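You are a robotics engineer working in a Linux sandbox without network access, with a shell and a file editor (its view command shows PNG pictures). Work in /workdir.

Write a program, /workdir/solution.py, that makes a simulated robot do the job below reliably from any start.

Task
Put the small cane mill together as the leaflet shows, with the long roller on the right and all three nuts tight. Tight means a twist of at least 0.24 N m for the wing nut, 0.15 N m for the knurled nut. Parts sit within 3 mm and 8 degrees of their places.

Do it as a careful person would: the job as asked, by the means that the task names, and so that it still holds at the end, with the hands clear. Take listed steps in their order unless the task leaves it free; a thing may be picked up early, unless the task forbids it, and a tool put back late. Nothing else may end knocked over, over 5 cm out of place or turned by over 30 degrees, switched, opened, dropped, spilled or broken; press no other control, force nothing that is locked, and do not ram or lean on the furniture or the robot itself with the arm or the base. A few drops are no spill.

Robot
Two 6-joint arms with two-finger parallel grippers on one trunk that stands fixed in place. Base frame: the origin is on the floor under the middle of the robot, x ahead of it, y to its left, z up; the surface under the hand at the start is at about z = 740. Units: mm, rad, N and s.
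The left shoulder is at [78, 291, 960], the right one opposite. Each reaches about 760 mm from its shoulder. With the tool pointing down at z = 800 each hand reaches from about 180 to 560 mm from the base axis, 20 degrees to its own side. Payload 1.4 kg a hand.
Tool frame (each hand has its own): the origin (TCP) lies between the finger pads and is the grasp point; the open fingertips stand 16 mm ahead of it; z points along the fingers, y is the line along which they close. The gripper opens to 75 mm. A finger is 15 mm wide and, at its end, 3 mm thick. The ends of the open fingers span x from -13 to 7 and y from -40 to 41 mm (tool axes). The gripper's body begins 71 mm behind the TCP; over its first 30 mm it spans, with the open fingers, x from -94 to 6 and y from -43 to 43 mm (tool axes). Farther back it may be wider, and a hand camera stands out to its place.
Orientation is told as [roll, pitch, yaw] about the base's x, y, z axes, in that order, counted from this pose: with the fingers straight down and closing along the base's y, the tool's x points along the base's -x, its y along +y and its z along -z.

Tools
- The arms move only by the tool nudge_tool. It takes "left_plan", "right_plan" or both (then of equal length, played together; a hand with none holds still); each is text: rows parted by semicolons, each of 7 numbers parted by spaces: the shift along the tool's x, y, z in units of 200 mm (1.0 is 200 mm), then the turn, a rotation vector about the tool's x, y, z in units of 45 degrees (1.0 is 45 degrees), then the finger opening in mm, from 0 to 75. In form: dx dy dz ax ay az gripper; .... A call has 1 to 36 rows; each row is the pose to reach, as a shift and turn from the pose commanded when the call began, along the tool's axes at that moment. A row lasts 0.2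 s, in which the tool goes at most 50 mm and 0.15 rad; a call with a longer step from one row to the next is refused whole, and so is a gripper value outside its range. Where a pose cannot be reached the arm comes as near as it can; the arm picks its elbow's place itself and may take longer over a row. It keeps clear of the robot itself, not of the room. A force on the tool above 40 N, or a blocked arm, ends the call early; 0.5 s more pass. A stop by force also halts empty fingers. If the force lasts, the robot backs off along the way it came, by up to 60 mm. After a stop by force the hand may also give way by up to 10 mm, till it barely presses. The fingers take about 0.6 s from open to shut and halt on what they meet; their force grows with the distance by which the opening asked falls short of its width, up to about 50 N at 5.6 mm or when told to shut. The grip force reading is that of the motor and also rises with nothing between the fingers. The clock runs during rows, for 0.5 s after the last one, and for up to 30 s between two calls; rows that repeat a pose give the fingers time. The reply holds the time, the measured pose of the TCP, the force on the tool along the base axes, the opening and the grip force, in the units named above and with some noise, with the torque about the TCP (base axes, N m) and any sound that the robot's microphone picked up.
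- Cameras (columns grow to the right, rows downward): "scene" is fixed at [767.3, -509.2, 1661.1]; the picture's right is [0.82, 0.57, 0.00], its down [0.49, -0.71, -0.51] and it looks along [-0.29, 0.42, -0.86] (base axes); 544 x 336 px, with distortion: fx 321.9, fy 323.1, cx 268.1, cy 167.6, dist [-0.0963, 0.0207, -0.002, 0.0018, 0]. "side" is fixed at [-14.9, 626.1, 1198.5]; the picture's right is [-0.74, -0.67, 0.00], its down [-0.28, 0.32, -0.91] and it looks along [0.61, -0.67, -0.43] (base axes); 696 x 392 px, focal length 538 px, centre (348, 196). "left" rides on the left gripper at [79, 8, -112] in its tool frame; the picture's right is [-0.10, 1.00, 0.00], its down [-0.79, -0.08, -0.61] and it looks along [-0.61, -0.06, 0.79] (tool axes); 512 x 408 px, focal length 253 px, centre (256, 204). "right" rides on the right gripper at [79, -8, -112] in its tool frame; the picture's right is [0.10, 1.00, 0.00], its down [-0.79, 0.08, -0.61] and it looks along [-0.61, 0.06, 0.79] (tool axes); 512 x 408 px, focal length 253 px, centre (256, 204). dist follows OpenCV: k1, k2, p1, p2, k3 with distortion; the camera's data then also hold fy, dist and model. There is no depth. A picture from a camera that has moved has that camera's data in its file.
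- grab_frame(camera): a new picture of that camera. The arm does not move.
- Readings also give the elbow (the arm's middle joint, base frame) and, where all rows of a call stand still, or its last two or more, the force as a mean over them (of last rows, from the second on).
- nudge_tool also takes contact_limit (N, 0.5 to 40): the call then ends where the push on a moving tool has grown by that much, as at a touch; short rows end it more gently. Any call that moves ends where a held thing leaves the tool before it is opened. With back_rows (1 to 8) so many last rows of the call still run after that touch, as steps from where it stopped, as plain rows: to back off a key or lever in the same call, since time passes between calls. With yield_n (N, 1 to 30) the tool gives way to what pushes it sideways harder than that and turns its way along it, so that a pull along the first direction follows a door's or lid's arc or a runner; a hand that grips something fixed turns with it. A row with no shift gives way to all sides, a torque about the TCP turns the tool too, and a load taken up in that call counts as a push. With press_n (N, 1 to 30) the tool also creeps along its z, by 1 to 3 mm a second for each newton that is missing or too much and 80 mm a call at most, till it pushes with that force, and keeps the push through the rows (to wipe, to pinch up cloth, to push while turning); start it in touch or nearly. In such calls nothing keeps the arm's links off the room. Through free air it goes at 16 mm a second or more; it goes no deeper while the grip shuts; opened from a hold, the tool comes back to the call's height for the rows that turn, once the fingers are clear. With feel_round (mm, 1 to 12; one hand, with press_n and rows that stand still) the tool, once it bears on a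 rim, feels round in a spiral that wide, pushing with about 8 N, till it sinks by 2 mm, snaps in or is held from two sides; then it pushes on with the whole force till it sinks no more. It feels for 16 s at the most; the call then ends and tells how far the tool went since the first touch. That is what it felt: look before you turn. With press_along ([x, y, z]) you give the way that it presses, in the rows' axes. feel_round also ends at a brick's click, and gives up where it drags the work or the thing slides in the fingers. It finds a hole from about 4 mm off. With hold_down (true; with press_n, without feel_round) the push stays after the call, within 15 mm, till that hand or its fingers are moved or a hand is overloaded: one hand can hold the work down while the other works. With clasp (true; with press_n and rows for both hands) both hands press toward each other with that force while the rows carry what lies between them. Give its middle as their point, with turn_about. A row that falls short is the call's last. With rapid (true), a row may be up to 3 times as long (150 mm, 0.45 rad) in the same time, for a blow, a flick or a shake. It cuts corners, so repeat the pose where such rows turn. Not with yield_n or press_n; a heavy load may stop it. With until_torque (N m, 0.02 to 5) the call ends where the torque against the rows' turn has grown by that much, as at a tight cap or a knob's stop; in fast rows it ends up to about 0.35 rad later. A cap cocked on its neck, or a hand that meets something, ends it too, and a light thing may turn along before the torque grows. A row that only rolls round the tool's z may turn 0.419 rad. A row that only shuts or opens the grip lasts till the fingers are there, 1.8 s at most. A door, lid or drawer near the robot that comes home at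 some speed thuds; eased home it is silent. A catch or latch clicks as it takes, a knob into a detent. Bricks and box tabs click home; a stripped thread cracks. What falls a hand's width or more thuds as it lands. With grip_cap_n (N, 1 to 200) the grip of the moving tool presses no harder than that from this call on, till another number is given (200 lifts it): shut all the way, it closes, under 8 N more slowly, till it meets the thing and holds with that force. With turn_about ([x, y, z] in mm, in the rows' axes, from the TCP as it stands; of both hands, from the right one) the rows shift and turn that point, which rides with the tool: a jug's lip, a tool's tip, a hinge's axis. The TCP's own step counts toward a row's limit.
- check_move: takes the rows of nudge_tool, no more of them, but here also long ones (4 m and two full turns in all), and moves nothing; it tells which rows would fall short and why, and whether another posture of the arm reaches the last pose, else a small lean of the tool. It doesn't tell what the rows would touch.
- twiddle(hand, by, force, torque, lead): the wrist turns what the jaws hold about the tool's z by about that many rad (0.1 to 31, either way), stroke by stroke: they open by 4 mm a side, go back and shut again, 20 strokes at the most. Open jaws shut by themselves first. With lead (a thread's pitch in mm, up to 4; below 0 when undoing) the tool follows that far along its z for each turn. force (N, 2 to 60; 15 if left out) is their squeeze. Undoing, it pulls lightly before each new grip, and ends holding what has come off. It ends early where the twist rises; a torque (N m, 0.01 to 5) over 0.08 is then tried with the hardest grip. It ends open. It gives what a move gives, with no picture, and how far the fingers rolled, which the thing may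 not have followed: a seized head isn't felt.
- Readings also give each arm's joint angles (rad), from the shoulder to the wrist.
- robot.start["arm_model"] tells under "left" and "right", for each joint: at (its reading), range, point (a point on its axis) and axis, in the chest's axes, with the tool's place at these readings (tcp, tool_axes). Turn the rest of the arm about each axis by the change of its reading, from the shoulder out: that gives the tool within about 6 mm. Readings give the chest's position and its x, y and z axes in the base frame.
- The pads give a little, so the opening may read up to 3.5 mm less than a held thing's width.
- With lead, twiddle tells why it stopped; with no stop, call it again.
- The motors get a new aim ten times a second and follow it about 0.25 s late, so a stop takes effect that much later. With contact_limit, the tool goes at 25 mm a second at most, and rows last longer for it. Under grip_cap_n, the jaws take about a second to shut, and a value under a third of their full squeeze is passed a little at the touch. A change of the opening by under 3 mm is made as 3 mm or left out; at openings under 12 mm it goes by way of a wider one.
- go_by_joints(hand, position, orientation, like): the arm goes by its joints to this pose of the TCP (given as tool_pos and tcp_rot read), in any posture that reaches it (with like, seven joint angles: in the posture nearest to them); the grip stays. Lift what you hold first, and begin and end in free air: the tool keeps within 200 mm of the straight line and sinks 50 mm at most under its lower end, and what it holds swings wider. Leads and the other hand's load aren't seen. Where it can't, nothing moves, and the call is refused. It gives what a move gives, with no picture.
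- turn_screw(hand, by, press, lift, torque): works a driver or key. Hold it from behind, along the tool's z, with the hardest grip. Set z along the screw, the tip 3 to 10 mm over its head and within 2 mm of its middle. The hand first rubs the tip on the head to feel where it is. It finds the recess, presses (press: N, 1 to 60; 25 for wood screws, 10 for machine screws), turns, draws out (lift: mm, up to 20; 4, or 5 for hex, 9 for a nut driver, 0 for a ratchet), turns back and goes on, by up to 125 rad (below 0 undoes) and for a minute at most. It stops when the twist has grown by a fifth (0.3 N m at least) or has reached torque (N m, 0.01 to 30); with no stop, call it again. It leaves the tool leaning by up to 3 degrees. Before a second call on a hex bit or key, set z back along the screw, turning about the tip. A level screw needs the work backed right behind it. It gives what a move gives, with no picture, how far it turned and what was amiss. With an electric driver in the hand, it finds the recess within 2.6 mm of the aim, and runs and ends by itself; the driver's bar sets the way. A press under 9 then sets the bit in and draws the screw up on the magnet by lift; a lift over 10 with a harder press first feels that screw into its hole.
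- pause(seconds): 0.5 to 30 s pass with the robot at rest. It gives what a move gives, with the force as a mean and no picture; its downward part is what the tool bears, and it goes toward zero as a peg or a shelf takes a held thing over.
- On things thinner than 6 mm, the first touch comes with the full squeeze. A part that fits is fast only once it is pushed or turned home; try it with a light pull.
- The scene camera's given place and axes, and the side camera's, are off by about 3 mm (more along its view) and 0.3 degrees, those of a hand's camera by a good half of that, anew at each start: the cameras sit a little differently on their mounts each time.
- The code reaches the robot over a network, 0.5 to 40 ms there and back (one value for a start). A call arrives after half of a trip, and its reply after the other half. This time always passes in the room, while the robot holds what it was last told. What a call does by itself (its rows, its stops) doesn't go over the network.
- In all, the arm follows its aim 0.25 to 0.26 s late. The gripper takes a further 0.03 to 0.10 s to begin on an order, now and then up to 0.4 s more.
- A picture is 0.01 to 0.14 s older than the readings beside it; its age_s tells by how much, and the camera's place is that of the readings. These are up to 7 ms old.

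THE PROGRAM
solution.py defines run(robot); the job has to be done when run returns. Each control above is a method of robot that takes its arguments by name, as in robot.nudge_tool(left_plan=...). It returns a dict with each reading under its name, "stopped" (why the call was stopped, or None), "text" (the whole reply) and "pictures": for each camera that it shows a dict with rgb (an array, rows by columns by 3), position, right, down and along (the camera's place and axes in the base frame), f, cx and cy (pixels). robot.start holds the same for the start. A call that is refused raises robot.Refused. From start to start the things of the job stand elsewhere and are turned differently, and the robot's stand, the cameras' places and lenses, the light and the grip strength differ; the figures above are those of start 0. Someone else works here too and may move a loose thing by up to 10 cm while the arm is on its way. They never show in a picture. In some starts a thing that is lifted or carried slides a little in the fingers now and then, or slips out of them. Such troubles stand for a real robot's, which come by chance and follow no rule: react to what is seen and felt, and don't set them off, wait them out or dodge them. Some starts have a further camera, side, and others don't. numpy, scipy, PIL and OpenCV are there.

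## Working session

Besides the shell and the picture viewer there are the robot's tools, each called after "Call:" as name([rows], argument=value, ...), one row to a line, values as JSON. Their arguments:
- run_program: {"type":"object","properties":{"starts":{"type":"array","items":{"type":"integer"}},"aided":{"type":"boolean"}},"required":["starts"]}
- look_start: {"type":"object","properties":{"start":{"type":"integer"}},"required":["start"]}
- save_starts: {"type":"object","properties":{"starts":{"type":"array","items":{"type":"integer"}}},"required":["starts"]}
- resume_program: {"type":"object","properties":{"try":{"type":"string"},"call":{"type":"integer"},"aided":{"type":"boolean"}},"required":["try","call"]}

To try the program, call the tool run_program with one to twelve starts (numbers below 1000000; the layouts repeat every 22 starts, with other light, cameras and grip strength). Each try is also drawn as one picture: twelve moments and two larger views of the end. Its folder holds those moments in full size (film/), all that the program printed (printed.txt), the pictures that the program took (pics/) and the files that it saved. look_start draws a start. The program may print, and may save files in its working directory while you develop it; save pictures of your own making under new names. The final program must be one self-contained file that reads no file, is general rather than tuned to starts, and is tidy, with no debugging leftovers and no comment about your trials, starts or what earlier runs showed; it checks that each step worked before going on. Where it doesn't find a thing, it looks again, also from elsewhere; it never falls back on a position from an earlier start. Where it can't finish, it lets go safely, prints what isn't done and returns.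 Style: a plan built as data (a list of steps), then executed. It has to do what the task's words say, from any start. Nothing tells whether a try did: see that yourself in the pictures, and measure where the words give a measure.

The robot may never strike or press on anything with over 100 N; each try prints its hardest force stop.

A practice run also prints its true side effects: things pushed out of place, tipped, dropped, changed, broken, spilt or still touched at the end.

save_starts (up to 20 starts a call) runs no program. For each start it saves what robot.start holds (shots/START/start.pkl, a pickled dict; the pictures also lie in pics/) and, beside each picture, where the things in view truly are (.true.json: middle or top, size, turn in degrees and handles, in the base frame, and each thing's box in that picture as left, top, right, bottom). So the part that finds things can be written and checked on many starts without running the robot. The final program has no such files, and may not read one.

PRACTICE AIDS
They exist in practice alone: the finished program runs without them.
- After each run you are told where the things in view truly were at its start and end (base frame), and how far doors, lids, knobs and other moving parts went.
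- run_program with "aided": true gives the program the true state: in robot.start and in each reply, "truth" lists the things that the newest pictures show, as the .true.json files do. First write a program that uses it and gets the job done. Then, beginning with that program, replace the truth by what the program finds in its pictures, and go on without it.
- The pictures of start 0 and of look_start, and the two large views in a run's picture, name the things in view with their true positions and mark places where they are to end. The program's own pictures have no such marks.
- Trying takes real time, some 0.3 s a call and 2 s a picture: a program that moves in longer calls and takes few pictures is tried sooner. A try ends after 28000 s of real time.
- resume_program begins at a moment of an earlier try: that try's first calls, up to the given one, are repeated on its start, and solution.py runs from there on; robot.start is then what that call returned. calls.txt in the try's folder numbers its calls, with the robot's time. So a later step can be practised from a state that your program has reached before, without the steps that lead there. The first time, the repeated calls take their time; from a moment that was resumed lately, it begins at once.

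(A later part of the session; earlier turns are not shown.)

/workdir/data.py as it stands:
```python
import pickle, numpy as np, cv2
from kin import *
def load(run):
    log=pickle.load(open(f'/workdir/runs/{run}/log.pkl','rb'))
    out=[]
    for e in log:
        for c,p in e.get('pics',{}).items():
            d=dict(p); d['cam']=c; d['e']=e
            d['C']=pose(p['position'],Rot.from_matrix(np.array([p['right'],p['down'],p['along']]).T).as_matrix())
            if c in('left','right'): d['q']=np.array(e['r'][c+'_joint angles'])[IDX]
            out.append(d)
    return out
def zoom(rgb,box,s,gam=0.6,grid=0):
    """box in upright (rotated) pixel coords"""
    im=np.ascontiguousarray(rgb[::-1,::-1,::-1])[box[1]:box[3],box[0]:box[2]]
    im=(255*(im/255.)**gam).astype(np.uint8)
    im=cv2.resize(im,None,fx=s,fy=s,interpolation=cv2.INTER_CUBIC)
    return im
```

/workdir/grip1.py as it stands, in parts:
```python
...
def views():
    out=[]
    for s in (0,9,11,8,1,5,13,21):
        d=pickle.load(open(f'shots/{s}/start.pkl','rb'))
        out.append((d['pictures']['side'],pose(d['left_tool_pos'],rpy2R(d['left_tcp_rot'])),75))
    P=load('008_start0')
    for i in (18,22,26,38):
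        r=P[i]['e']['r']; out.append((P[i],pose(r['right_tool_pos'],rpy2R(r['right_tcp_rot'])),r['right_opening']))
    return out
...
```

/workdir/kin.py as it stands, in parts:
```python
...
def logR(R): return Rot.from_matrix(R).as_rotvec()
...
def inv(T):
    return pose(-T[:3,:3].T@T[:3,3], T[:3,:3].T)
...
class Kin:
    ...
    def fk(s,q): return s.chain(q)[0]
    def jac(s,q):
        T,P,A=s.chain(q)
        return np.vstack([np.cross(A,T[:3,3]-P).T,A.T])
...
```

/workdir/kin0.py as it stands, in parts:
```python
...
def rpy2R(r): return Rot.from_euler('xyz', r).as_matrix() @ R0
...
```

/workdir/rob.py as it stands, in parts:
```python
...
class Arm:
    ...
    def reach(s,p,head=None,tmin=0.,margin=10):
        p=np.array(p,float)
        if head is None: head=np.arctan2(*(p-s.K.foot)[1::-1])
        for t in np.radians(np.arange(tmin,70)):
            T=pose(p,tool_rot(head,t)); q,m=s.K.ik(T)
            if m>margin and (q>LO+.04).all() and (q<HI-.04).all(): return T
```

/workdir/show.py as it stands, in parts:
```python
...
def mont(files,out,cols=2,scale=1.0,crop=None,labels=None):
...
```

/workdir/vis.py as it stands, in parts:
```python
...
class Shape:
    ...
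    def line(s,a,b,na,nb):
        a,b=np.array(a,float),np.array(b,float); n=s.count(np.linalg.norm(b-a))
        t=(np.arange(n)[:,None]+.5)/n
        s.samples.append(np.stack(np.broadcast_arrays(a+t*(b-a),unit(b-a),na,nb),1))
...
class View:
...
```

```bash
cd /workdir && head -45 runs/009_start0/printed.txt
```

```text
start None [ 475.4 -434.6  762.2] e [ -1.  35.  23. -42. -16.  11.] F [-1.32 -0.08  8.27  0.03  0.25  0.05] tau [ 0.16  2.96  1.35  0.   -0.09  0.08]
[0, 0, -3] None [ 475.3 -435.4  763. ] e [ 2. 18.  9. 16. -2.  1.] F [-0.4   0.05  4.27 -0.01 -0.05 -0.01] tau [ 0.04  1.75  0.97  0.23 -0.01 -0.  ]
[0, 0, -6] None [ 474.9 -435.1  762.4] e [ 0. 31. 19. 35. -1.  2.] F [ 0.03 -0.16  5.91  0.04  0.06  0.02] tau [0.04 2.4  1.45 0.33 0.01 0.02]
[0, 0, -10] None [ 473.9 -435.4  761.2] e [ 2. 50. 30. 63. -3.  2.] F [-0.21 -0.19  9.05  0.08  0.11  0.  ] tau [ 0.11  3.6   2.08  0.41  0.   -0.  ]
[0, 0, -15] None [ 472.3 -435.5  759.6] e [ 3. 73. 45. 93. -2.  4.] F [ 1.440e+00 -3.700e-01  1.328e+01  3.000e-02  1.800e-01 -1.000e-02] tau [-0.03  5.62  3.72  1.   -0.01  0.02]
[0, 0, -20] None [ 471.4 -434.6  758. ] e [  0.  95.  61. 123.  -3.   5.] F [ 1.63 -0.87 17.27  0.08  0.21 -0.02] tau [ 0.16  7.27  4.77  1.26 -0.05  0.01]
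[3, 0, -20] None [ 473.8 -434.2  759. ] e [  5.  90.  47.  65. -15.   7.] F [-0.9  -0.34 17.5   0.09  0.27 -0.02] tau [ 0.28  6.83  3.78  0.65 -0.1   0.01]
[6, 0, -20] None [ 474.6 -433.4  759.6] e [  8.  83.  32.  -1. -29.   6.] F [-8.21  0.55 17.63  0.05  0.12  0.03] tau [ 0.84  5.59  1.03 -0.89 -0.29  0.07]
[-6, 0, -20] None [ 466.7 -437.6  755.5] e [ -3. 108.  85. 253.  21.   2.] F [ 4.56 -1.11 17.15  0.   -0.08  0.  ] tau [-0.17  8.05  6.16  2.19  0.07  0.03]
[0, 0, -20] None [ 471.6 -434.7  758.1] e [  2.  95.  61. 123.  -3.   5.] F [ 0.56 -0.61 17.98  0.08  0.15 -0.02] tau [ 0.2   7.4   4.56  1.1  -0.05  0.  ]
[0, 3, -20] None [ 470.5 -432.8  757.2] e [ 14.  98.  63. 143. -47.  16.] F [ 1.61 -3.37 17.55  0.    0.16  0.  ] tau [ 1.17  7.58  5.19  1.5  -0.48  0.16]
[0, 6, -20] None [ 470.1 -431.2  756.6] e [ 27. 100.  68. 165. -93.  28.] F [ 0.5  -5.75 17.75 -0.05  0.07 -0.06] tau [ 2.36  7.7   5.21  1.54 -0.96  0.23]
[0, -6, -20] None [ 471.4 -440.1  758.8] e [-22.  91.  54.  84.  85. -17.] F [ 3.29  3.66 17.12  0.15  0.25  0.  ] tau [-1.97  7.21  4.76  1.24  0.79 -0.19]
[0, 0, -20] None [ 471.8 -434.7  758.2] e [  0.  95.  61. 123.  -5.   5.] F [ 1.20e+00 -1.08e+00  1.80e+01  4.00e-02  8.00e-02  1.00e-02] tau [ 0.27  7.64  4.95  1.35 -0.09  0.06]
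[0, 0, -20, 0, 0, 0.3] None [ 471.9 -434.2  758.2] e [  4.  95.  61. 123. -16. -18.] F [ 1.300e-01 -2.700e-01  1.818e+01 -1.000e-02  6.000e-02 -1.500e-01] tau [ 0.24  7.49  4.51  1.1  -0.12 -0.09]
[0, 0, -20, 0, 0, -0.3] None [ 470.6 -436.5  758.1] e [ -1.  95.  61. 123.   6.  25.] F [ 1.77 -1.47 18.12  0.09  0.16  0.17] tau [ 0.19  7.73  5.16  1.43 -0.04  0.2 ]
[0, 0, -25] None [ 468.4 -434.9  755.3] e [  3. 118.  72. 158.  -6.   0.] F [ 1.010e+00 -5.900e-01  2.126e+01  5.000e-02  2.000e-01 -2.000e-02] tau [ 0.12  8.76  5.44  1.33 -0.07  0.02]
[0, 0, -30] None [ 467.4 -434.2  752.9] e [  2. 139.  88. 190.  -8.   1.] F [ 2.700e+00 -1.470e+00  2.492e+01  8.000e-02  1.800e-01 -1.000e-02] tau [ 0.25 10.63  7.07  1.97 -0.09  0.05]
[0, 0, -10] None [ 474.  -435.1  761.3] e [ 0. 50. 32. 61. -3. -3.] F [ 8.100e-01 -1.700e-01  1.064e+01 -1.000e-02  8.000e-02 -4.000e-02] tau [ 0.    4.51  2.93  0.8  -0.03 -0.01]
[0, 0, 0] None [ 475.6 -435.3  764.2] e [ 2.  4.  2. -5. -2. -4.] F [-0.66  0.32  2.22 -0.02 -0.06 -0.07] tau [ 0.03  0.85  0.33  0.04 -0.01 -0.07]
clock: 56.9
left_tool_pos: [289.4, 167.5, 1020.1]
left_tcp_rot: [-0.01, -0.005, -0.009]
left_force: [-1.2, 0.5, -0.3]
left_mean force: [0.02, 0.12, -0.09]
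left_moment: [0.0, 0.04, -0.01]
left_opening: 74.9
left_finger_force: 0.1
left_joint angles: [0.449, 0.124, 0.0, 1.534, 1.475, 1.564, 0.442]
left_elbow: [107.0, 277.0, 1222.1]
right_tool_pos: [475.6, -435.3, 764.2]
right_tcp_rot: [-0.025, -0.451, -0.166]
right_force: [-1.0, -0.2, 1.3]
right_mean force: [-0.66, 0.32, 2.22]
right_moment: [-0.02, -0.06, -0.07]
right_opening: 0.0
right_finger_force: 38.7
right_joint angles: [-0.318, 0.668, 0.0, 1.869, 0.155, 1.529, -0.136]
right_elbow: [233.9, -357.0, 1167.0]
right joints allow a turn about the tool's z of: [2.269, -1.92]
chest position: [-0.2, 0.1, 960.2]
chest axes: [[1.0, 0.0, 0.0001], [0.0, 1.0, -0.0001], [-0.0001, 0.0001, 1.0]]
up None [ 471.2 -433.2  857.7] e [ -1.  -2.  -8.  23. -18.   5.] F [-1.02  0.44 -1.17 -0.12 -0.07 -0.04] tau [-0.   -0.49 -0.61 -0.23 -0.08 -0.  ]
(0, 1) None [ 479.8 -393.1  857.3] e [  6.  -0. -12.  16. -13.  -0.] F [-3.24  0.25 -1.33 -0.14 -0.06 -0.09] tau [ 0.29 -0.79 -1.39 -0.75 -0.23 -0.02]
(0, -1) None [ 455.9 -471.3  857.9] e [ -5.  -3.  -5.  13. -13.   9.] F [ 1.46  0.15 -0.9  -0.11 -0.02  0.01] tau [-0.32 -0.18  0.23  0.31  0.04  0.03]
```

```bash
cd /workdir
cat > /tmp/m.py <<'E'
import sys; sys.path.insert(0,'/workdir')
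from data import *; from show import mont
P=load('008_start0')
def z(i,box=(60,0,480,260),s=2.2):
    im=zoom(P[i]['rgb'],box,s,0.45)
    for x in range(box[0],box[2],20):
        cv2.putText(im,str(x),(int((x-box[0])*s),im.shape[0]-4),0,.35,(0,0,255)); cv2.line(im,(int((x-box[0])*s),im.shape[0]-25),(int((x-box[0])*s),im.shape[0]-15),(0,0,255))
    for y in range(box[1],box[3],20):
        cv2.putText(im,str(y),(0,int((y-box[1])*s)),0,.35,(0,0,255)); cv2.line(im,(25,int((y-box[1])*s)),(35,int((y-box[1])*s)),(0,0,255))
    return im
mont([z(i) for i in (0,3,6,8,11,14)],'v/a.png',2)
E
python3 /tmp/m.py
```

```text
(no output)
```

View /workdir/v/a.png

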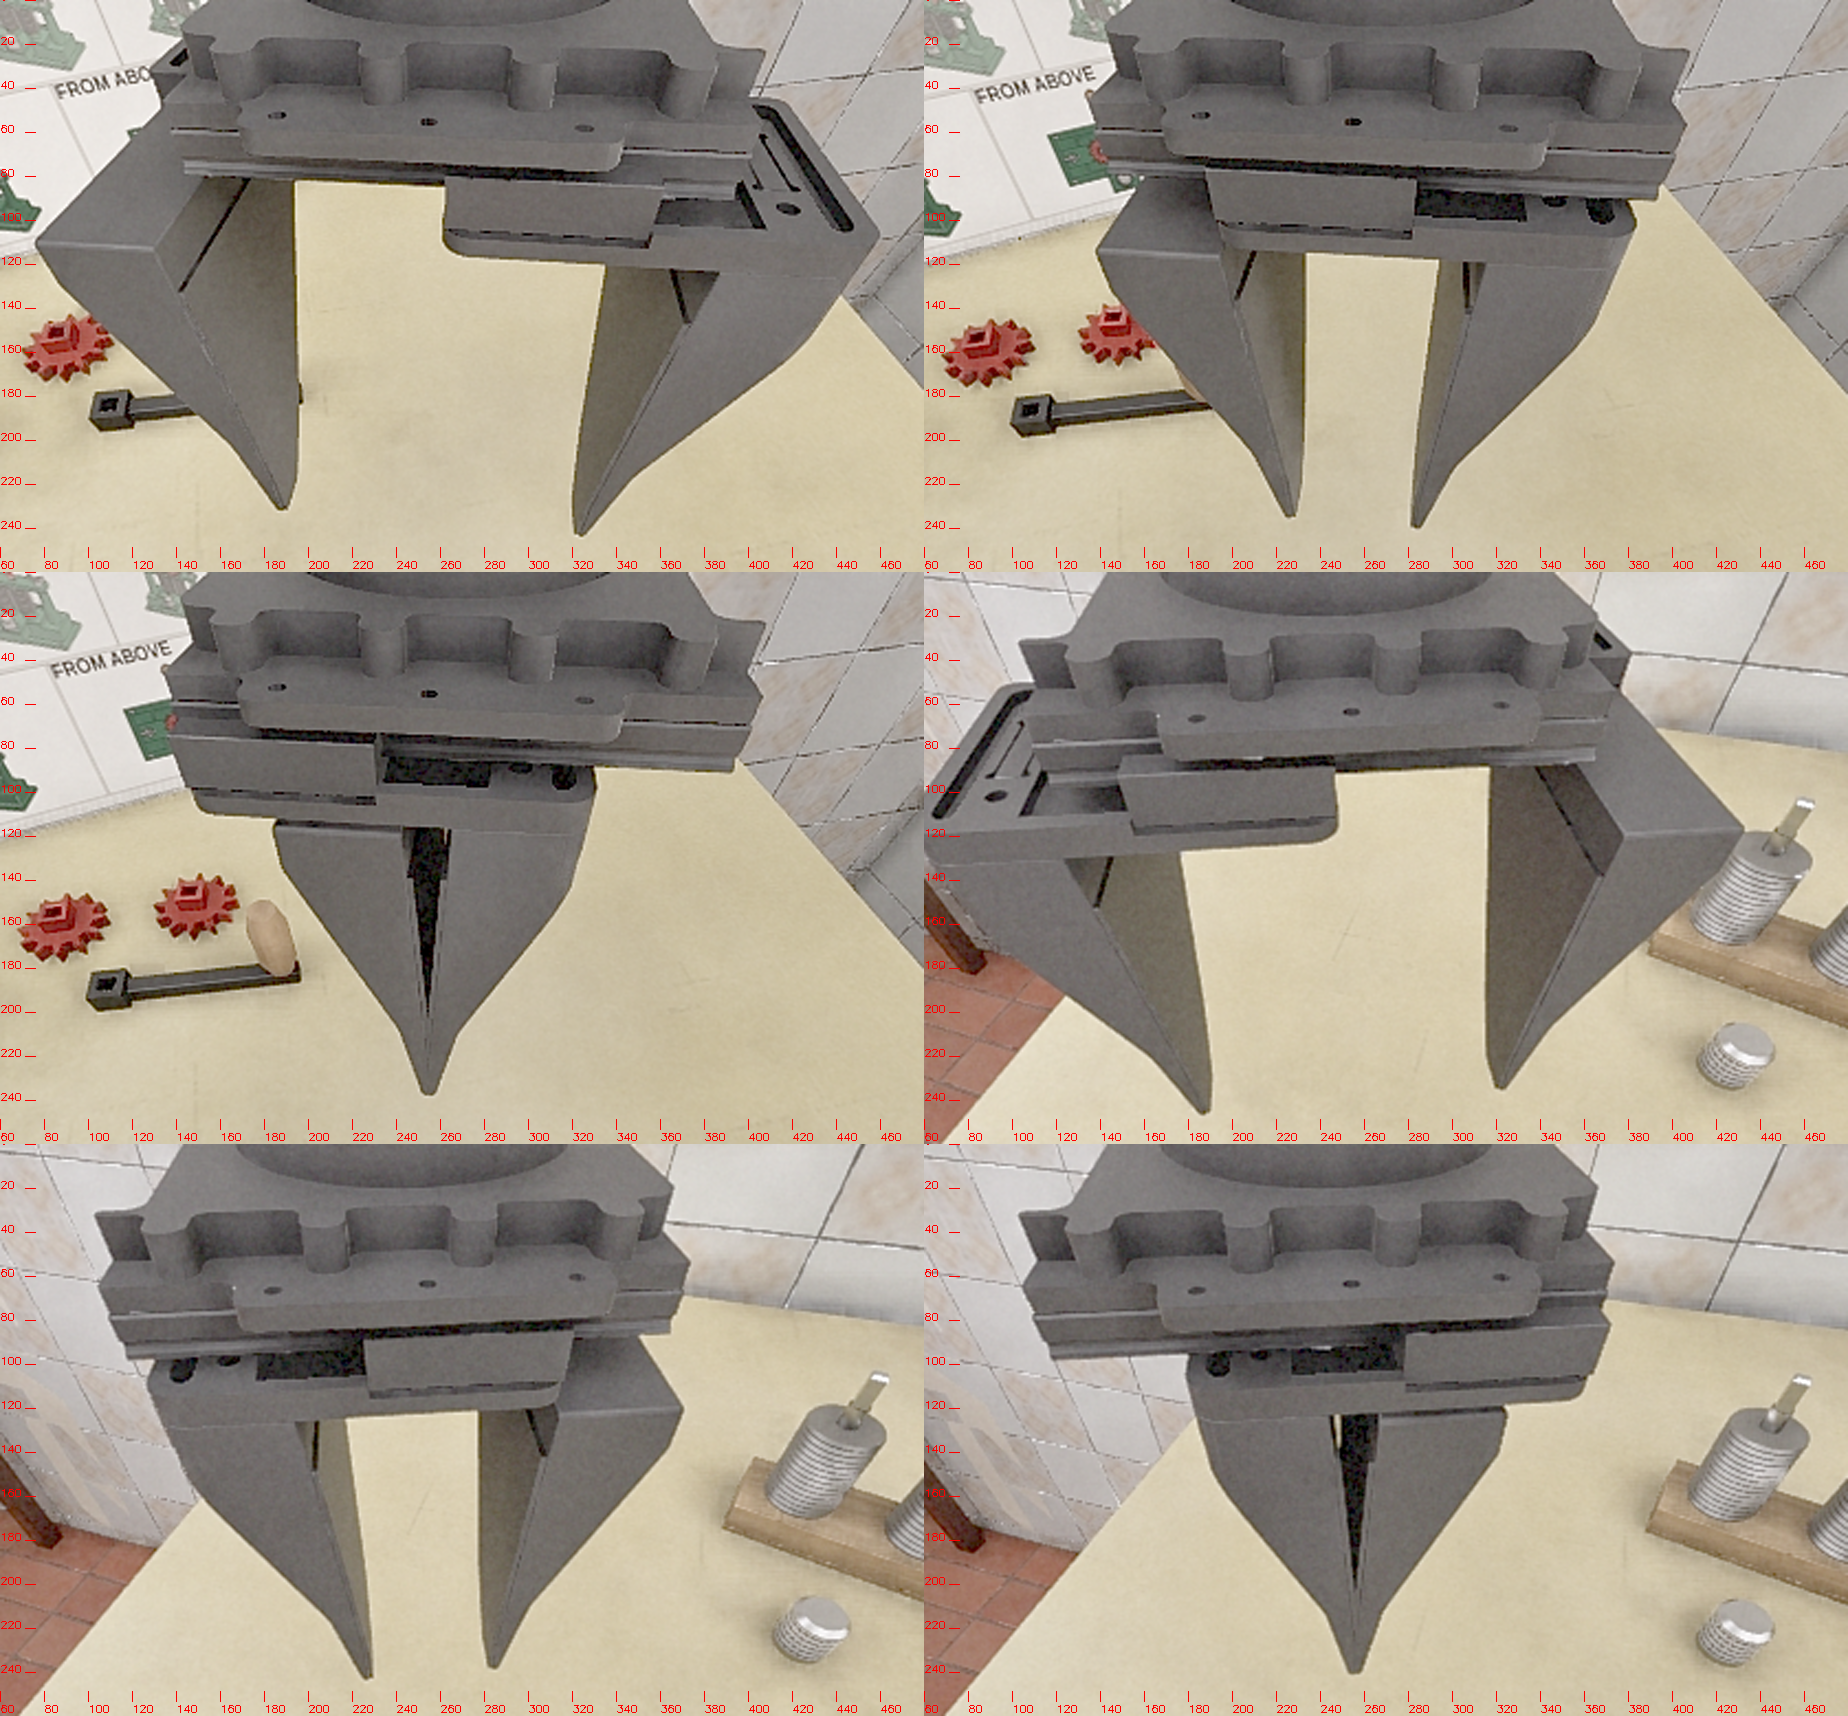

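```bash
mkdir -p /workdir/src /workdir/old && cd /workdir && cat > src/00_head.py <<'E'
"""Assemble the small cane mill with two soft arms and their hand cameras.

The arms' readings are several millimetres and degrees off, so everything is placed by sight:
edge models of the mill, its parts and the fingers are fitted to the hand cameras' pictures, and
one Kalman filter holds where the things and the hands are.  The job itself is the list PLAN at
the end of this file.  Units are mm, rad, N and s; torques are in N m.
"""
import itertools
from collections import namedtuple

import cv2
import numpy as np
from scipy.spatial import ConvexHull, cKDTree
from scipy.spatial.transform import Rotation

TABLE = 740.0
UP = np.array([0.0, 0.0, 1.0])
FINGERS_DOWN = np.diag([-1.0, 1.0, -1.0])
QUARTER = np.pi / 2
DEG = np.pi / 180


class Trouble(Exception):
    """A step did not work out."""


E
cat > src/10_geometry.py <<'E'
# ---------------------------------------------------------------------------------- geometry

def rot(vector):
    return cv2.Rodrigues(np.array(vector, float))[0]


def rotvec(R):
    return Rotation.from_matrix(R[:3, :3]).as_rotvec()


def rot_z(angle):
    return rot([0, 0, angle])


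def pose(position=(0, 0, 0), R=np.eye(3)):
    T = np.eye(4)
    T[:3, :3], T[:3, 3] = R, position
    return T


def flat_pose(x=0.0, y=0.0, z=0.0, yaw=0.0):
    return pose((x, y, z), rot_z(yaw))


def inverse(T):
    return pose(-T[:3, :3].T @ T[:3, 3], T[:3, :3].T)


def apply(T, points):
    return np.asarray(points) @ T[:3, :3].T + T[:3, 3]


def shifted(T, shift):
    return pose(T[:3, 3] + shift, T[:3, :3])


def between(A, B, share):
    """The pose that lies this share of the way from A to B."""
    turn = rotvec(B[:3, :3] @ A[:3, :3].T)
    return pose(A[:3, 3] + share * (B[:3, 3] - A[:3, 3]), rot(share * turn) @ A[:3, :3])


def unit(v):
    return v / np.maximum(np.linalg.norm(v, axis=-1, keepdims=True), 1e-9)


def wrap(angle, period=2 * np.pi):
    return (angle + period / 2) % period - period / 2


def yaw_of(T):
    return np.arctan2(T[1, 0] - T[0, 1], T[0, 0] + T[1, 1])


def lean_of(T):
    return np.arccos(np.clip(T[2, 2], -1, 1))


def twists(axes, points):
    """Columns (velocity at the origin, spin) of turns about these axes through these points."""
    return np.vstack([np.cross(points, axes).T, np.transpose(axes)])


def adjoint(T):
    """Maps a small shift and turn in T's own axes to a twist in the base frame."""
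    return np.hstack([np.vstack([T[:3, :3], np.zeros((3, 3))]), twists(T[:3, :3].T, T[:3, 3])])


def tool_axes(heading, tilt):
    """The tool pointing down, then tilted so that the fingers lead towards this heading."""
    return rot_z(heading) @ rot([0, -tilt, 0]) @ FINGERS_DOWN


class Linkage:
    """Kinematics of one arm, in closed form."""

    LOW = np.array([-2.583, -1.535, 0.035, -1.535, 0.035, -2.059])
    HIGH = np.array([3.019, 2.059, 3.054, 1.535, 3.106, 2.059])
    UPPER, FORE, WRIST, TOOL = 264.0, np.array([245.0, 0, 60]), 74.0, np.array([-44, 0, -166.3])

    def __init__(self, side):
        self.sign = 1.0 if side == 'right' else -1.0
        self.foot = np.array([60.0, -300 * self.sign, 960])

    def chain(self, q):
        """The tool's pose, and a point on each joint's axis and that axis."""
        s = self.sign
        turret = rot_z(s * q[0])
        upper, fore, wrist = (turret @ rot([0, a, 0]) for a in np.cumsum(q[1:4] - [0, QUARTER, QUARTER]))
        shoulder = self.foot + 20 * turret[:, 0]
        elbow = shoulder + self.UPPER * upper[:, 2]
        pitch = elbow + fore @ self.FORE
        centre = pitch - self.WRIST * wrist[:, 2]
        hand = wrist @ rot([s * (QUARTER - q[4]), 0, 0]) @ rot_z(-s * q[5])
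        points = np.array([self.foot, shoulder, elbow, pitch, centre, centre])
        axes = np.array([s * UP, *[turret[:, 1]] * 3, -s * wrist[:, 0], -s * hand[:, 2]])
        return pose(centre + hand @ self.TOOL, hand @ FINGERS_DOWN), points, axes

    def forward(self, q):
        return self.chain(q)[0]

    def jacobian(self, q, point):
        """How this point, carried by the tool, shifts and how the tool turns with each joint."""
        _, points, axes = self.chain(q)
        return np.vstack([np.cross(axes, point - points).T, axes.T])

    def solve(self, T):
        """Joint angles for a tool pose; the elbow comes out straight where it is out of reach."""
        s = self.sign
        hand = T[:3, :3] @ FINGERS_DOWN
        centre = T[:3, 3] - hand @ self.TOOL - self.foot
        bearing = np.arctan2(centre[1], centre[0])
        M = rot_z(-bearing) @ hand
        pitch = np.arctan2(M[0, 2], M[2, 2])
        out = np.hypot(*centre[:2]) - 20 + self.WRIST * np.sin(pitch)
        up = centre[2] + self.WRIST * np.cos(pitch)
        a, b = self.UPPER, np.linalg.norm(self.FORE)
        bend = np.arccos(np.clip((out ** 2 + up ** 2 - a * a - b * b) / (2 * a * b), -1, 1))
        shoulder = np.arctan2(out, up) - np.arctan2(b * np.sin(bend), a + b * np.cos(bend))
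        elbow = bend + np.arctan2(self.FORE[2], self.FORE[0])
        return np.array([s * bearing, shoulder, elbow, pitch - shoulder - elbow + np.pi,
                         QUARTER + s * np.arcsin(np.clip(M[1, 2], -1, 1)), -s * np.arctan2(M[1, 0], M[1, 1])])

    def room(self, q):
        """How far the joints are from their ends and from a stretched elbow."""
        return min((q - self.LOW).min(), (self.HIGH - q).min(), q[2] - 0.5)


E
cat > src/20_shapes.py <<'E'
# ------------------------------------------------------------------------------------ shapes

class Shape:
    """A rigid body as a union of convex solids, with the edges that show on it."""

    def __init__(self, spacing=1.0):
        self.spacing = spacing
        self.solids, self.colours, self.creases, self.flanks = [], [], [], []
        self.colour = None

    def paint(self, colour):
        self.colour = colour
        return self

    def solid(self, points):
        self.solids.append(np.asarray(points, float))
        self.colours.append(self.colour)
        return self

    def steps(self, length):
        count = max(1, round(length / self.spacing))
        return (np.arange(count) + 0.5) / count

    def crease(self, points, tangents, face_a, face_b):
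        self.creases.append(np.stack(np.broadcast_arrays(points, tangents, face_a, face_b), 1))

    def line(self, a, b, face_a, face_b):
        a, b = np.array(a, float), np.array(b, float)
        self.crease(a + self.steps(np.linalg.norm(b - a))[:, None] * (b - a), unit(b - a), face_a, face_b)

    def circle(self, radius, centre, slope, facing):
        angle = 2 * np.pi * self.steps(2 * np.pi * radius)
        out = np.c_[np.cos(angle), np.sin(angle), 0 * angle]
        side = facing * UP if slope is None else unit(out + slope * UP)
        self.crease(centre + radius * out, np.cross(UP, out), side, facing * UP)

    def prism(self, outline, z0, z1, frame=np.eye(4)):
        """The outline is convex and runs anticlockwise."""
        low, high = (apply(frame, [(x, y, z) for x, y in outline]) for z in (z0, z1))
        top = frame[:3, 2]
        side = unit(np.cross(low - np.roll(low, 1, 0), top))
        for i in range(len(outline)):
            self.line(high[i - 1], high[i], side[i], top)
            self.line(low[i - 1], low[i], side[i], -top)
            self.line(low[i - 1], high[i - 1], side[i - 1], side[i])
        return self.solid(np.r_[low, high])

    def box(self, xs, ys, z0, z1):
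        (x0, x1), (y0, y1) = sorted(xs), sorted(ys)
        return self.prism([(x0, y0), (x1, y0), (x1, y1), (x0, y1)], z0, z1)

    def lathe(self, profile, at=(0, 0)):
        """A convex turned body; the profile lists (height, radius) from the bottom up."""
        ring = [(np.cos(a), np.sin(a)) for a in np.arange(20) * np.pi / 10]
        slopes = []
        for (z0, r0), (z1, r1) in zip(profile, profile[1:]):
            t = self.steps(z1 - z0)
            slopes.append((r0 - r1) / (z1 - z0))
            self.flanks.append(np.stack(np.broadcast_arrays(*at, z0 + t * (z1 - z0), r0 + t * (r1 - r0), slopes[-1]), 1))
        for end, facing in ((0, -1), (-1, 1)):
            self.circle(profile[end][1], np.r_[at, profile[end][0]], slopes[end], facing)
        return self.solid([(at[0] + r * c, at[1] + r * s, z) for z, r in profile for c, s in ring])

    def rod(self, radius, z0, z1, at=(0, 0)):
        return self.lathe([(z0, radius), (z1, radius)], at)

    def hole(self, radius, z, at=(0, 0)):
        self.circle(radius, np.r_[at, z], None, 1)
        return self

    def square_hole(self, half, z):
        corners = [(half, half, z), (-half, half, z), (-half, -half, z), (half, -half, z)]
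        for i in range(4):
            self.line(corners[i - 1], corners[i], UP, UP)
        return self

    def finish(self):
        """Works out the solids' planes and skin, and drops the edges that are buried or flush."""
        hulls = [ConvexHull(points) for points in self.solids]
        planes = [np.unique(hull.equations.round(4), axis=0) for hull in hulls]
        self.planes = np.vstack(planes).astype(np.float32)
        self.first = np.cumsum([0] + [len(p) for p in planes[:-1]])
        corners = np.vstack(self.solids)
        self.centre = (corners.min(0) + corners.max(0)) / 2
        self.radius = np.linalg.norm(corners - self.centre, axis=1).max()
        self.height = corners[:, 2].max()
        skin = np.vstack([cover(hull.points[face]) for hull in hulls for face in hull.simplices])
        self.skin = thinned(skin, 2 + self.spacing)
        self.skin = self.skin[self.depth(self.skin) > -0.5]
        self.flanks = np.vstack([np.zeros((0, 5)), *self.flanks])
        self.creases = np.vstack([np.zeros((0, 4, 3)), *self.creases])
        points, tangents, face_a, face_b = self.creases.transpose(1, 0, 2)
        across = unit(np.cross(tangents, face_a))
        filled = sum(self.depth(points + 0.6 * (np.cos(a) * face_a + np.sin(a) * across)) < 0
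                     for a in (np.arange(12) + 0.5) * np.pi / 6)
        drawn = (face_a * face_b).sum(1) > 0.999
        self.creases = self.creases[drawn | ((filled != 6) & (filled < 11))]
        return self

    def depth(self, points):
        """About the distance of each point from the body; negative inside it."""
        return np.maximum.reduceat(points @ self.planes[:, :3].T + self.planes[:, 3], self.first, axis=1).min(1)

    def hides(self, points, eye, grow=-0.25):
        """Which of the points this body, grown by so much, hides from the eye."""
        hidden = np.zeros(len(points), bool)
        rays, centre = unit(points - eye), self.centre - eye
        near = np.flatnonzero(centre @ centre - (rays @ centre) ** 2 < (self.radius + 2 * abs(grow)) ** 2)
        if len(near):
            start = (self.planes[:, :3] @ eye + self.planes[:, 3] - grow).astype(np.float32)
            rate = (points[near] - eye).astype(np.float32) @ self.planes[:, :3].T
            cross = -start / np.where(rate == 0, 1e-9, rate)
            enter = np.maximum.reduceat(np.where(rate < 0, cross, 0), self.first, axis=1)
            leave = np.minimum.reduceat(np.where(rate >= 0, cross, 1), self.first, axis=1)
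            hidden[near] = (enter < leave).any(1)
        return hidden

    def edges(self, eye):
        """Points and tangents of the creases and outlines that face the eye."""
        points, tangents, face_a, face_b = self.creases.transpose(1, 0, 2)
        sight = unit(eye - points)
        facing = np.maximum((sight * face_a).sum(1), (sight * face_b).sum(1)) > 0.04
        found = [(points[facing], tangents[facing])]
        x, y, z, radius, slope = self.flanks.T
        grazing = (radius - slope * (eye[2] - z)) / np.hypot(eye[0] - x, eye[1] - y)
        shows = abs(grazing) < 0.95
        for side in (1, -1):
            angle = np.arctan2(eye[1] - y, eye[0] - x) + side * np.arccos(np.clip(grazing, -1, 1))
            out = np.c_[np.cos(angle), np.sin(angle), 0 * angle]
            found.append(((np.c_[x, y, z] + radius[:, None] * out)[shows], unit(UP - slope[:, None] * out)[shows]))
        return tuple(np.vstack(each) for each in zip(*found))


def cover(triangle, spacing=2.5):
    """Points all over a triangle."""
    a, b, c = min((np.roll(triangle, k, 0) for k in range(3)), key=lambda t: np.linalg.norm(t[1] - t[2]))
    along = np.linspace(0, 1, int(np.linalg.norm(b - a) / spacing) + 2)[:, None, None]
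    across = np.linspace(0, 1, int(np.linalg.norm(c - b) / spacing) + 2)[:, None]
    return (a + along * (b - a + across * (c - b))).reshape(-1, 3)


def thinned(points, spacing):
    return points[np.unique(np.round(points / spacing) @ [1, 1e3, 1e6], return_index=True)[1]]


def both(half):
    return -half, half


def mill_shape():
    """The bolted base: x points away from its spout and the origin lies on the table."""
    s = Shape(2.5).paint('green')
    s.box(both(49.1), both(114.4), 0, 8.1).box(both(35.3), both(103.1), 8.1, 39.5)
    s.box((32.4, 35.9), both(63.8), 39.5, 47).box((-83.3, -35.3), both(31.3), 24.8, 39.6)
    s.box((-83.8, -80.2), both(31.8), 39.6, 47.2).rod(18.5, 39.6, 48.2, (-59.1, 0)).hole(15.05, 48.2, (-59.1, 0))
    for k in both(1):
        s.box(both(35.9), (60.3 * k, 63.8 * k), 39.5, 47).box((-35.9, -32.4), (28.2 * k, 63.8 * k), 39.5, 47)
        s.box((-83.8, -35.9), (28.2 * k, 31.8 * k), 39.6, 47.2)
        s.rod(13.9, 39.5, 51.3, (0, 24 * k)).hole(9.35, 51.3, (0, 24 * k))
        s.lathe([(39.5, 14), (118.2, 10.8)], (0, 85.1 * k))
    for k in both(1):
        s.paint('steel').rod(3.9, 118.2, 142.7, (0, 85.1 * k))
    return s


def roller_shape(square_top):
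    s = Shape(1.5).paint('steel').rod(5.5, 0, 15).rod(21.8, 15, 69).rod(5.5, 69, 83.4)
    return s.box(both(4.1), both(4.1), 83.4, square_top)


def plate_shape():
    s = Shape(1.5).paint('green').box(both(100), both(16), 0, 10)
    for k in both(1):
        s.hole(6.3, 10, (24 * k, 0)).hole(4.45, 10, (85.1 * k, 0))
    return s


def gear_shape():
    s = Shape().paint('red').rod(19.65, 0, 8.2).box(both(8.5), both(8.5), 8.2, 18.1).square_hole(4.8, 18.1)
    for k in range(12):
        s.prism([(18.65, -3.2), (27.1, -0.8), (27.1, 0.8), (18.65, 3.2)], 0, 8.2, flat_pose(yaw=k * np.pi / 6))
    return s


def crank_shape():
    s = Shape(1.5).paint('black').box(both(10), both(10), 0, 13.2).square_hole(5.4, 13.2)
    s.box((10, 111.2), both(5.5), 0, 9.3)
    return s.paint('wood').lathe([(9.3, 6.6), (22, 11.2), (47, 11.2), (59, 8)], (102.1, 0))


def wing_nut_shape():
    s = Shape().paint('steel').lathe([(0, 9.0), (10.6, 7.6)]).hole(4, 10.6)
    for yaw in (0, np.pi):
        s.prism([(7, 0.9), (14.1, 8), (18.15, 13.8), (18, 20.5), (11.9, 20.6), (7, 10.6)], -1.8, 1.8,
                pose(R=rot_z(yaw) @ rot([QUARTER, 0, 0])))
    return s


def rest_shape():
    s = Shape(2).paint('wood')
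    for k in both(1):
        s.box((54.4 * k, 65.9 * k), both(29.6), 0, 12)
    return s


# Sections through a finger: z, near x, far x, inner y at the near and at the far edge, outer y.
FINGER = [(16, 3.5, -3.5, 0, 0, 2), (-8, 5, -25, 0.3, 0.3, 6), (-37, 8, -58, 2.5, 2.5, 20), (-50, 10, -91, 3, 3, 24)]


def finger_shape(side):
    """The finger on this side of the tool's y, when the gripper is shut."""
    s = Shape(1.5)
    rings = np.array([[(far, side * far_in, z), (near, side * outer, z), (near, side * near_in, z), (far, side * outer, z)]
                      for z, near, far, near_in, far_in, outer in FINGER])
    for k, (a, b) in enumerate(zip(rings, rings[1:])):
        s.solid(np.r_[a, b])
        for corner in range(2 if k < 2 else 0):
            s.line(a[corner], b[corner], (1, 0, 0), (1, 0, 0))
    return s.solid(list(itertools.product((-92, 11), (-30 * side, 25 * side), (-62, -50))))


def palm_shape():
    """The gripper's body and the wrist motor behind it."""
    s = Shape(4)
    for xs, ys, zs in (((-94, 8), 44, (-88, -60)), ((-74, -14), 30, (-140, -88)), ((-135, -14), 31, (-200, -136))):
        s.solid(list(itertools.product(xs, both(ys), zs)))
    return s


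def camera_shape():
    """The hand camera and its stalk, in the tool's axes."""
    s = Shape(3).solid(list(itertools.product((74, 108), both(22), (-144, -110))))
    return s.solid(list(itertools.product((-14, 74), both(14), (-136, -120))))


SHAPES = {
    'mill': mill_shape(),
    'strainer': Shape().paint('steel').rod(14.3, 0, 26.9).lathe([(26.9, 14.3), (30, 11.4)]),
    'bush': Shape().paint('brass').rod(8.45, 0, 10.7).rod(12.9, 10.7, 20).hole(7.3, 20),
    'short roller': roller_shape(102),
    'long roller': roller_shape(113.8).rod(2.75, 113.8, 127),
    'plate': plate_shape(),
    'wing nut': wing_nut_shape(),
    'gear': gear_shape(),
    'crank': crank_shape(),
    'knurled nut': Shape().paint('brass').rod(12.7, 0.7, 14).hole(3, 14),
    'block': Shape(3).paint('wood').box(both(70), both(30), 0, 22),
    'rest': rest_shape(),
    'finger -': finger_shape(-1),
    'finger +': finger_shape(1),
    'palm': palm_shape(),
    'camera': camera_shape(),
}
for shape in SHAPES.values():
    shape.finish()


E
cat > build.py <<'E'
import glob
open('/workdir/mill.py','w').write(''.join(open(f).read() for f in sorted(glob.glob('/workdir/src/*.py'))).rstrip()+'\n')
E
python3 build.py && OPENBLAS_NUM_THREADS=1 python3 -c "
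import time; t=time.time()
import mill as m; print(time.time()-t)
for k,s in m.SHAPES.items(): print(k,len(s.planes),len(s.skin),len(s.creases),len(s.flanks))
import kin, numpy as np, pickle
for side in ('left','right'):
    q=np.array([.3,.6,1.2,.3,1.3,.5]); L=m.Linkage(side); print(abs(L.forward(q)-kin.Kin(side).fk(q)).max(), abs(L.solve(L.forward(q))-q).max(), abs(L.jacobian(q,L.forward(q)[:3,3])-kin.Kin(side).jac(q)).max())
log=pickle.load(open('runs/008_start0/log.pkl','rb'))
e=[e for e in log if 'pics' in e][0]; print({k:v for k,v in e['pics']['right'].items() if k!='rgb'}); print({k:v for k,v in e['r'].items() if k!='text'})
"
```

```text
0.5405848026275635
mill 220 5700 2511 95
strainer 44 508 342 30
bush 44 295 314 20
short roller 72 1093 360 56
long roller 94 1146 416 65
plate 6 1570 734 0
wing nut 38 222 322 11
gear 100 722 1104 8
crank 74 908 528 33
knurled nut 22 266 179 13
block 6 994 296 0
rest 12 308 336 0
finger - 24 2055 88 0
finger + 24 2055 88 0
palm 18 1960 0 0
camera 12 658 0 0
1.1102230246251565e-16 7.216449660063518e-16 1.4210854715202004e-14
1.1102230246251565e-16 7.216449660063518e-16 1.4210854715202004e-14
{'position': array([ 317.2, -401.6, 1012.9]), 'right': array([ 0.2213,  0.9751, -0.013 ]), 'down': array([ 0.7899, -0.1714,  0.5888]), 'along': array([ 0.5719, -0.1406, -0.8082]), 'f': 253.1, 'cx': 256.0, 'cy': 204.0, 'age_s': 0.028}
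{'stopped': None, 'clock': 2.7, 'left_tool_pos': [289.4, 167.6, 1020.2], 'left_tcp_rot': [-0.01, -0.005, -0.007], 'left_force': [-0.2, 0.8, 0.0], 'left_mean force': [-0.05, 0.22, 0.0], 'left_moment': [0.0, 0.04, 0.01], 'left_opening': 74.9, 'left_finger_force': 0.1, 'left_joint angles': [0.449, 0.122, 0.0, 1.534, 1.475, 1.564, 0.442], 'left_elbow': [107.0, 277.0, 1222.1], 'right_tool_pos': [390.7, -419.2, 898.5], 'right_tcp_rot': [-0.014, 0.029, -0.323], 'right_force': [-6.5, 2.8, -2.5], 'right_mean force': [-6.49, 2.02, -1.86], 'right_moment': [-0.03, 0.11, 0.09], 'right_opening': 74.9, 'right_finger_force': 0.0, 'right_joint angles': [-0.339, 0.538, 0.0, 1.471, 1.162, 1.585, -0.016], 'right_elbow': [205.9, -350.9, 1186.9], "right joints allow a turn about the tool's z of": [2.094, -2.094], 'chest position': [-0.1, 0.1, 960.2], 'chest axes': [[1.0, 0.0, 0.0], [0.0, 1.0, 0.0], [0.0, 0.0, 1.0]], 'truth': [{'name': 'brass bush', 'centre': [416.0, 31.0, 750.0], 'size': [25.0, 25.0, 20.0], 'yaw': -126.0, 'tilt': 0, 'foot_top_z': [740.0, 760.0]}, {'name': 'short roller', 'centre': [654.0, 249.0, 799.0], 'size': [44.0, 44.0, 102.0], 'yaw': -104.0, 'tilt': 0, 'foot_top_z': [748.0, 850.0]}, {'name': 'mill gear', 'centre': [620.0, -220.0, 749.0], 'size': [54.0, 54.0, 19.0], 'yaw': -90.0, 'tilt': 0, 'foot_top_z': [740.0, 759.0]}, {'name': 'brass bush', 'centre': [558.0, 138.0, 750.0], 'size': [25.0, 25.0, 20.0], 'yaw': -115.0, 'tilt': 0, 'foot_top_z': [740.0, 760.0]}, {'name': 'long roller', 'centre': [637.0, 179.0, 811.0], 'size': [44.0, 44.0, 127.0], 'yaw': -104.0, 'tilt': 0, 'foot_top_z': [748.0, 875.0]}, {'name': 'mill gear', 'centre': [619.0, -304.0, 749.0], 'size': [54.0, 54.0, 19.0], 'yaw': -97.0, 'tilt': 0, 'foot_top_z': [740.0, 759.0]}, {'name': 'bridge plate', 'centre':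 [439.0, 191.0, 757.0], 'size': [200.0, 32.0, 10.0], 'yaw': -51.0, 'tilt': 0, 'foot_top_z': [752.0, 762.0]}, {'name': 'mill crank', 'centre': [553.0, -306.0, 770.0], 'size': [124.0, 23.0, 60.0], 'yaw': -95.0, 'tilt': 0, 'foot_top_z': [740.0, 800.0]}, {'name': 'drain strainer', 'centre': [549.0, 247.0, 755.0], 'size': [29.0, 29.0, 30.0], 'yaw': -99.0, 'tilt': 0, 'foot_top_z': [740.0, 770.0]}, {'name': 'wing nut', 'centre': [401.0, -101.0, 750.0], 'size': [36.0, 17.0, 21.0], 'yaw': -23.0, 'tilt': 0, 'foot_top_z': [740.0, 761.0]}, {'name': 'wing nut', 'centre': [412.0, -284.0, 750.0], 'size': [36.0, 17.0, 21.0], 'yaw': 30.0, 'tilt': 0, 'foot_top_z': [740.0, 761.0]}, {'name': 'knurled nut', 'centre': [344.0, -231.0, 747.0], 'size': [24.0, 24.0, 14.0], 'yaw': -108.0, 'tilt': 0, 'foot_top_z': [740.0, 754.0]}, {'name': 'bridge rest', 'centre': [439.0, 191.0, 746.0], 'size': [132.0, 60.0, 12.0], 'yaw': -51.0, 'tilt': 0, 'foot_top_z': [740.0, 752.0]}, {'name': 'drilled block', 'centre': [646.0, 214.0, 751.0], 'size': [140.0, 60.0, 22.0], 'yaw': -104.0, 'tilt': 0, 'foot_top_z': [740.0, 762.0]}]}
```

```bash
cd /workdir && cat > fing.py <<'E'
import os; os.environ['OPENBLAS_NUM_THREADS']='1'
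from data import *; from vis import *; from show import mont
from scipy.optimize import least_squares
np.set_printoptions(precision=2,suppress=True,linewidth=200)
def cam(p): return pose(p['position'],Rot.from_matrix(np.array([p['right'],p['down'],p['along']]).T).as_matrix())
obs=[]  # (group, view(with C=nominal mount), opening)
P=load('008_start0')
for i in range(16):
    p=P[i]; s=p['cam']; r=p['e']['r']
    if i%8==6: continue
    obs.append(((0,s),View(p,inv(pose(r[s+'_tool_pos'],rpy2R(r[s+'_tcp_rot'])))@cam(p)),r[s+'_opening']))
for k in range(1,40):
    d=pickle.load(open(f'shots/{k}/start.pkl','rb'))
    for s in('left','right'):
        p=d['pictures'][s]; obs.append(((k,s),View(p,inv(pose(d[s+'_tool_pos'],rpy2R(d[s+'_tcp_rot'])))@cam(p)),d[s+'_opening']))
if __name__=='__main__':
    for s in ('left','right'):
        M=np.array([np.r_[v.C[:3,3],logR(v.C[:3,:3])*57.3,v.f,g] for (k,ss),v,g in obs if ss==s]); print(s,M.mean(0),M.std(0))
    v=obs[0][1]
    def back(u,depth):
        u=np.array([511.5-u[0],407.5-u[1]]); return apply(v.C,[*((u-v.c)/v.f*depth),depth])
    for u,d in (((188,232),144),((165,202),125),((85,130),93),((76,110),88),((324,243),144),((346,216),125),((420,158),95),((459,108),80),((194,218),150),((196,180),160),((194,82),170)): print(back(u,d))
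E
python3 fing.py
```

```text
left [  78.97    7.97 -112.52  -28.43  -31.39   91.75  253.1    70.41] [ 1.05  1.04  0.18  0.09  0.06  0.08  0.   14.32]
right [  78.86   -7.78 -112.15  -30.57  -27.74   81.09  253.1    70.42] [ 0.35  0.4   0.13  0.07  0.07  0.09  0.   14.33]
[ 7.07 37.56 11.55]
[  5.99  44.   -13.82]
[  6.69  61.99 -55.13]
[  5.4   61.88 -62.45]
[  4.31 -39.94  15.23]
[  2.55 -45.5   -9.76]
[  0.93 -62.46 -47.71]
[ -0.46 -64.9  -67.59]
[-2.78 36.59 11.6 ]
[-27.21  40.23   5.12]
[-85.43  49.83 -27.9 ]
```

```bash
cd /workdir && cat > /tmp/m.py <<'E'
import sys; sys.path.insert(0,'/workdir')
from fing import *
for (k,ss),v,g in obs[14::5]: print(k,ss,v.C[:3,3],logR(v.C[:3,:3])*57.3,g)
E
python3 /tmp/m.py
```

```text
1 left [  78.27    6.75 -112.69] [-28.5  -31.45  91.77] 74.9
3 right [  78.77   -7.95 -112.18] [-30.48 -27.67  81.23] 75.0
6 left [  78.34    9.17 -112.63] [-28.49 -31.4   91.71] 75.0
8 right [  79.26   -8.25 -112.07] [-30.71 -27.7   81.12] 75.0
11 left [  80.58    6.94 -112.54] [-28.54 -31.36  91.73] 75.0
13 right [  78.97   -8.51 -112.37] [-30.58 -27.63  81.08] 75.0
16 left [  80.41    8.76 -111.97] [-28.4  -31.3   91.76] 74.9
18 right [  78.71   -7.85 -111.97] [-30.64 -27.59  81.02] 75.1
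21 left [  80.66    7.96 -112.5 ] [-28.49 -31.38  91.72] 74.9
23 right [  79.32   -7.28 -112.16] [-30.69 -27.69  81.05] 75.0
26 left [  77.52    7.12 -112.47] [-28.46 -31.36  91.72] 75.0
28 right [  79.15   -6.91 -111.97] [-30.65 -27.72  81.01] 75.1
31 left [  78.08    8.6  -112.66] [-28.35 -31.43  91.73] 74.9
33 right [  78.39   -8.41 -112.25] [-30.58 -27.75  81.1 ] 75.0
36 left [  78.84    6.03 -112.21] [-28.56 -31.48  91.81] 75.0
38 right [  79.     -8.13 -112.07] [-30.63 -27.69  81.19] 75.0
```

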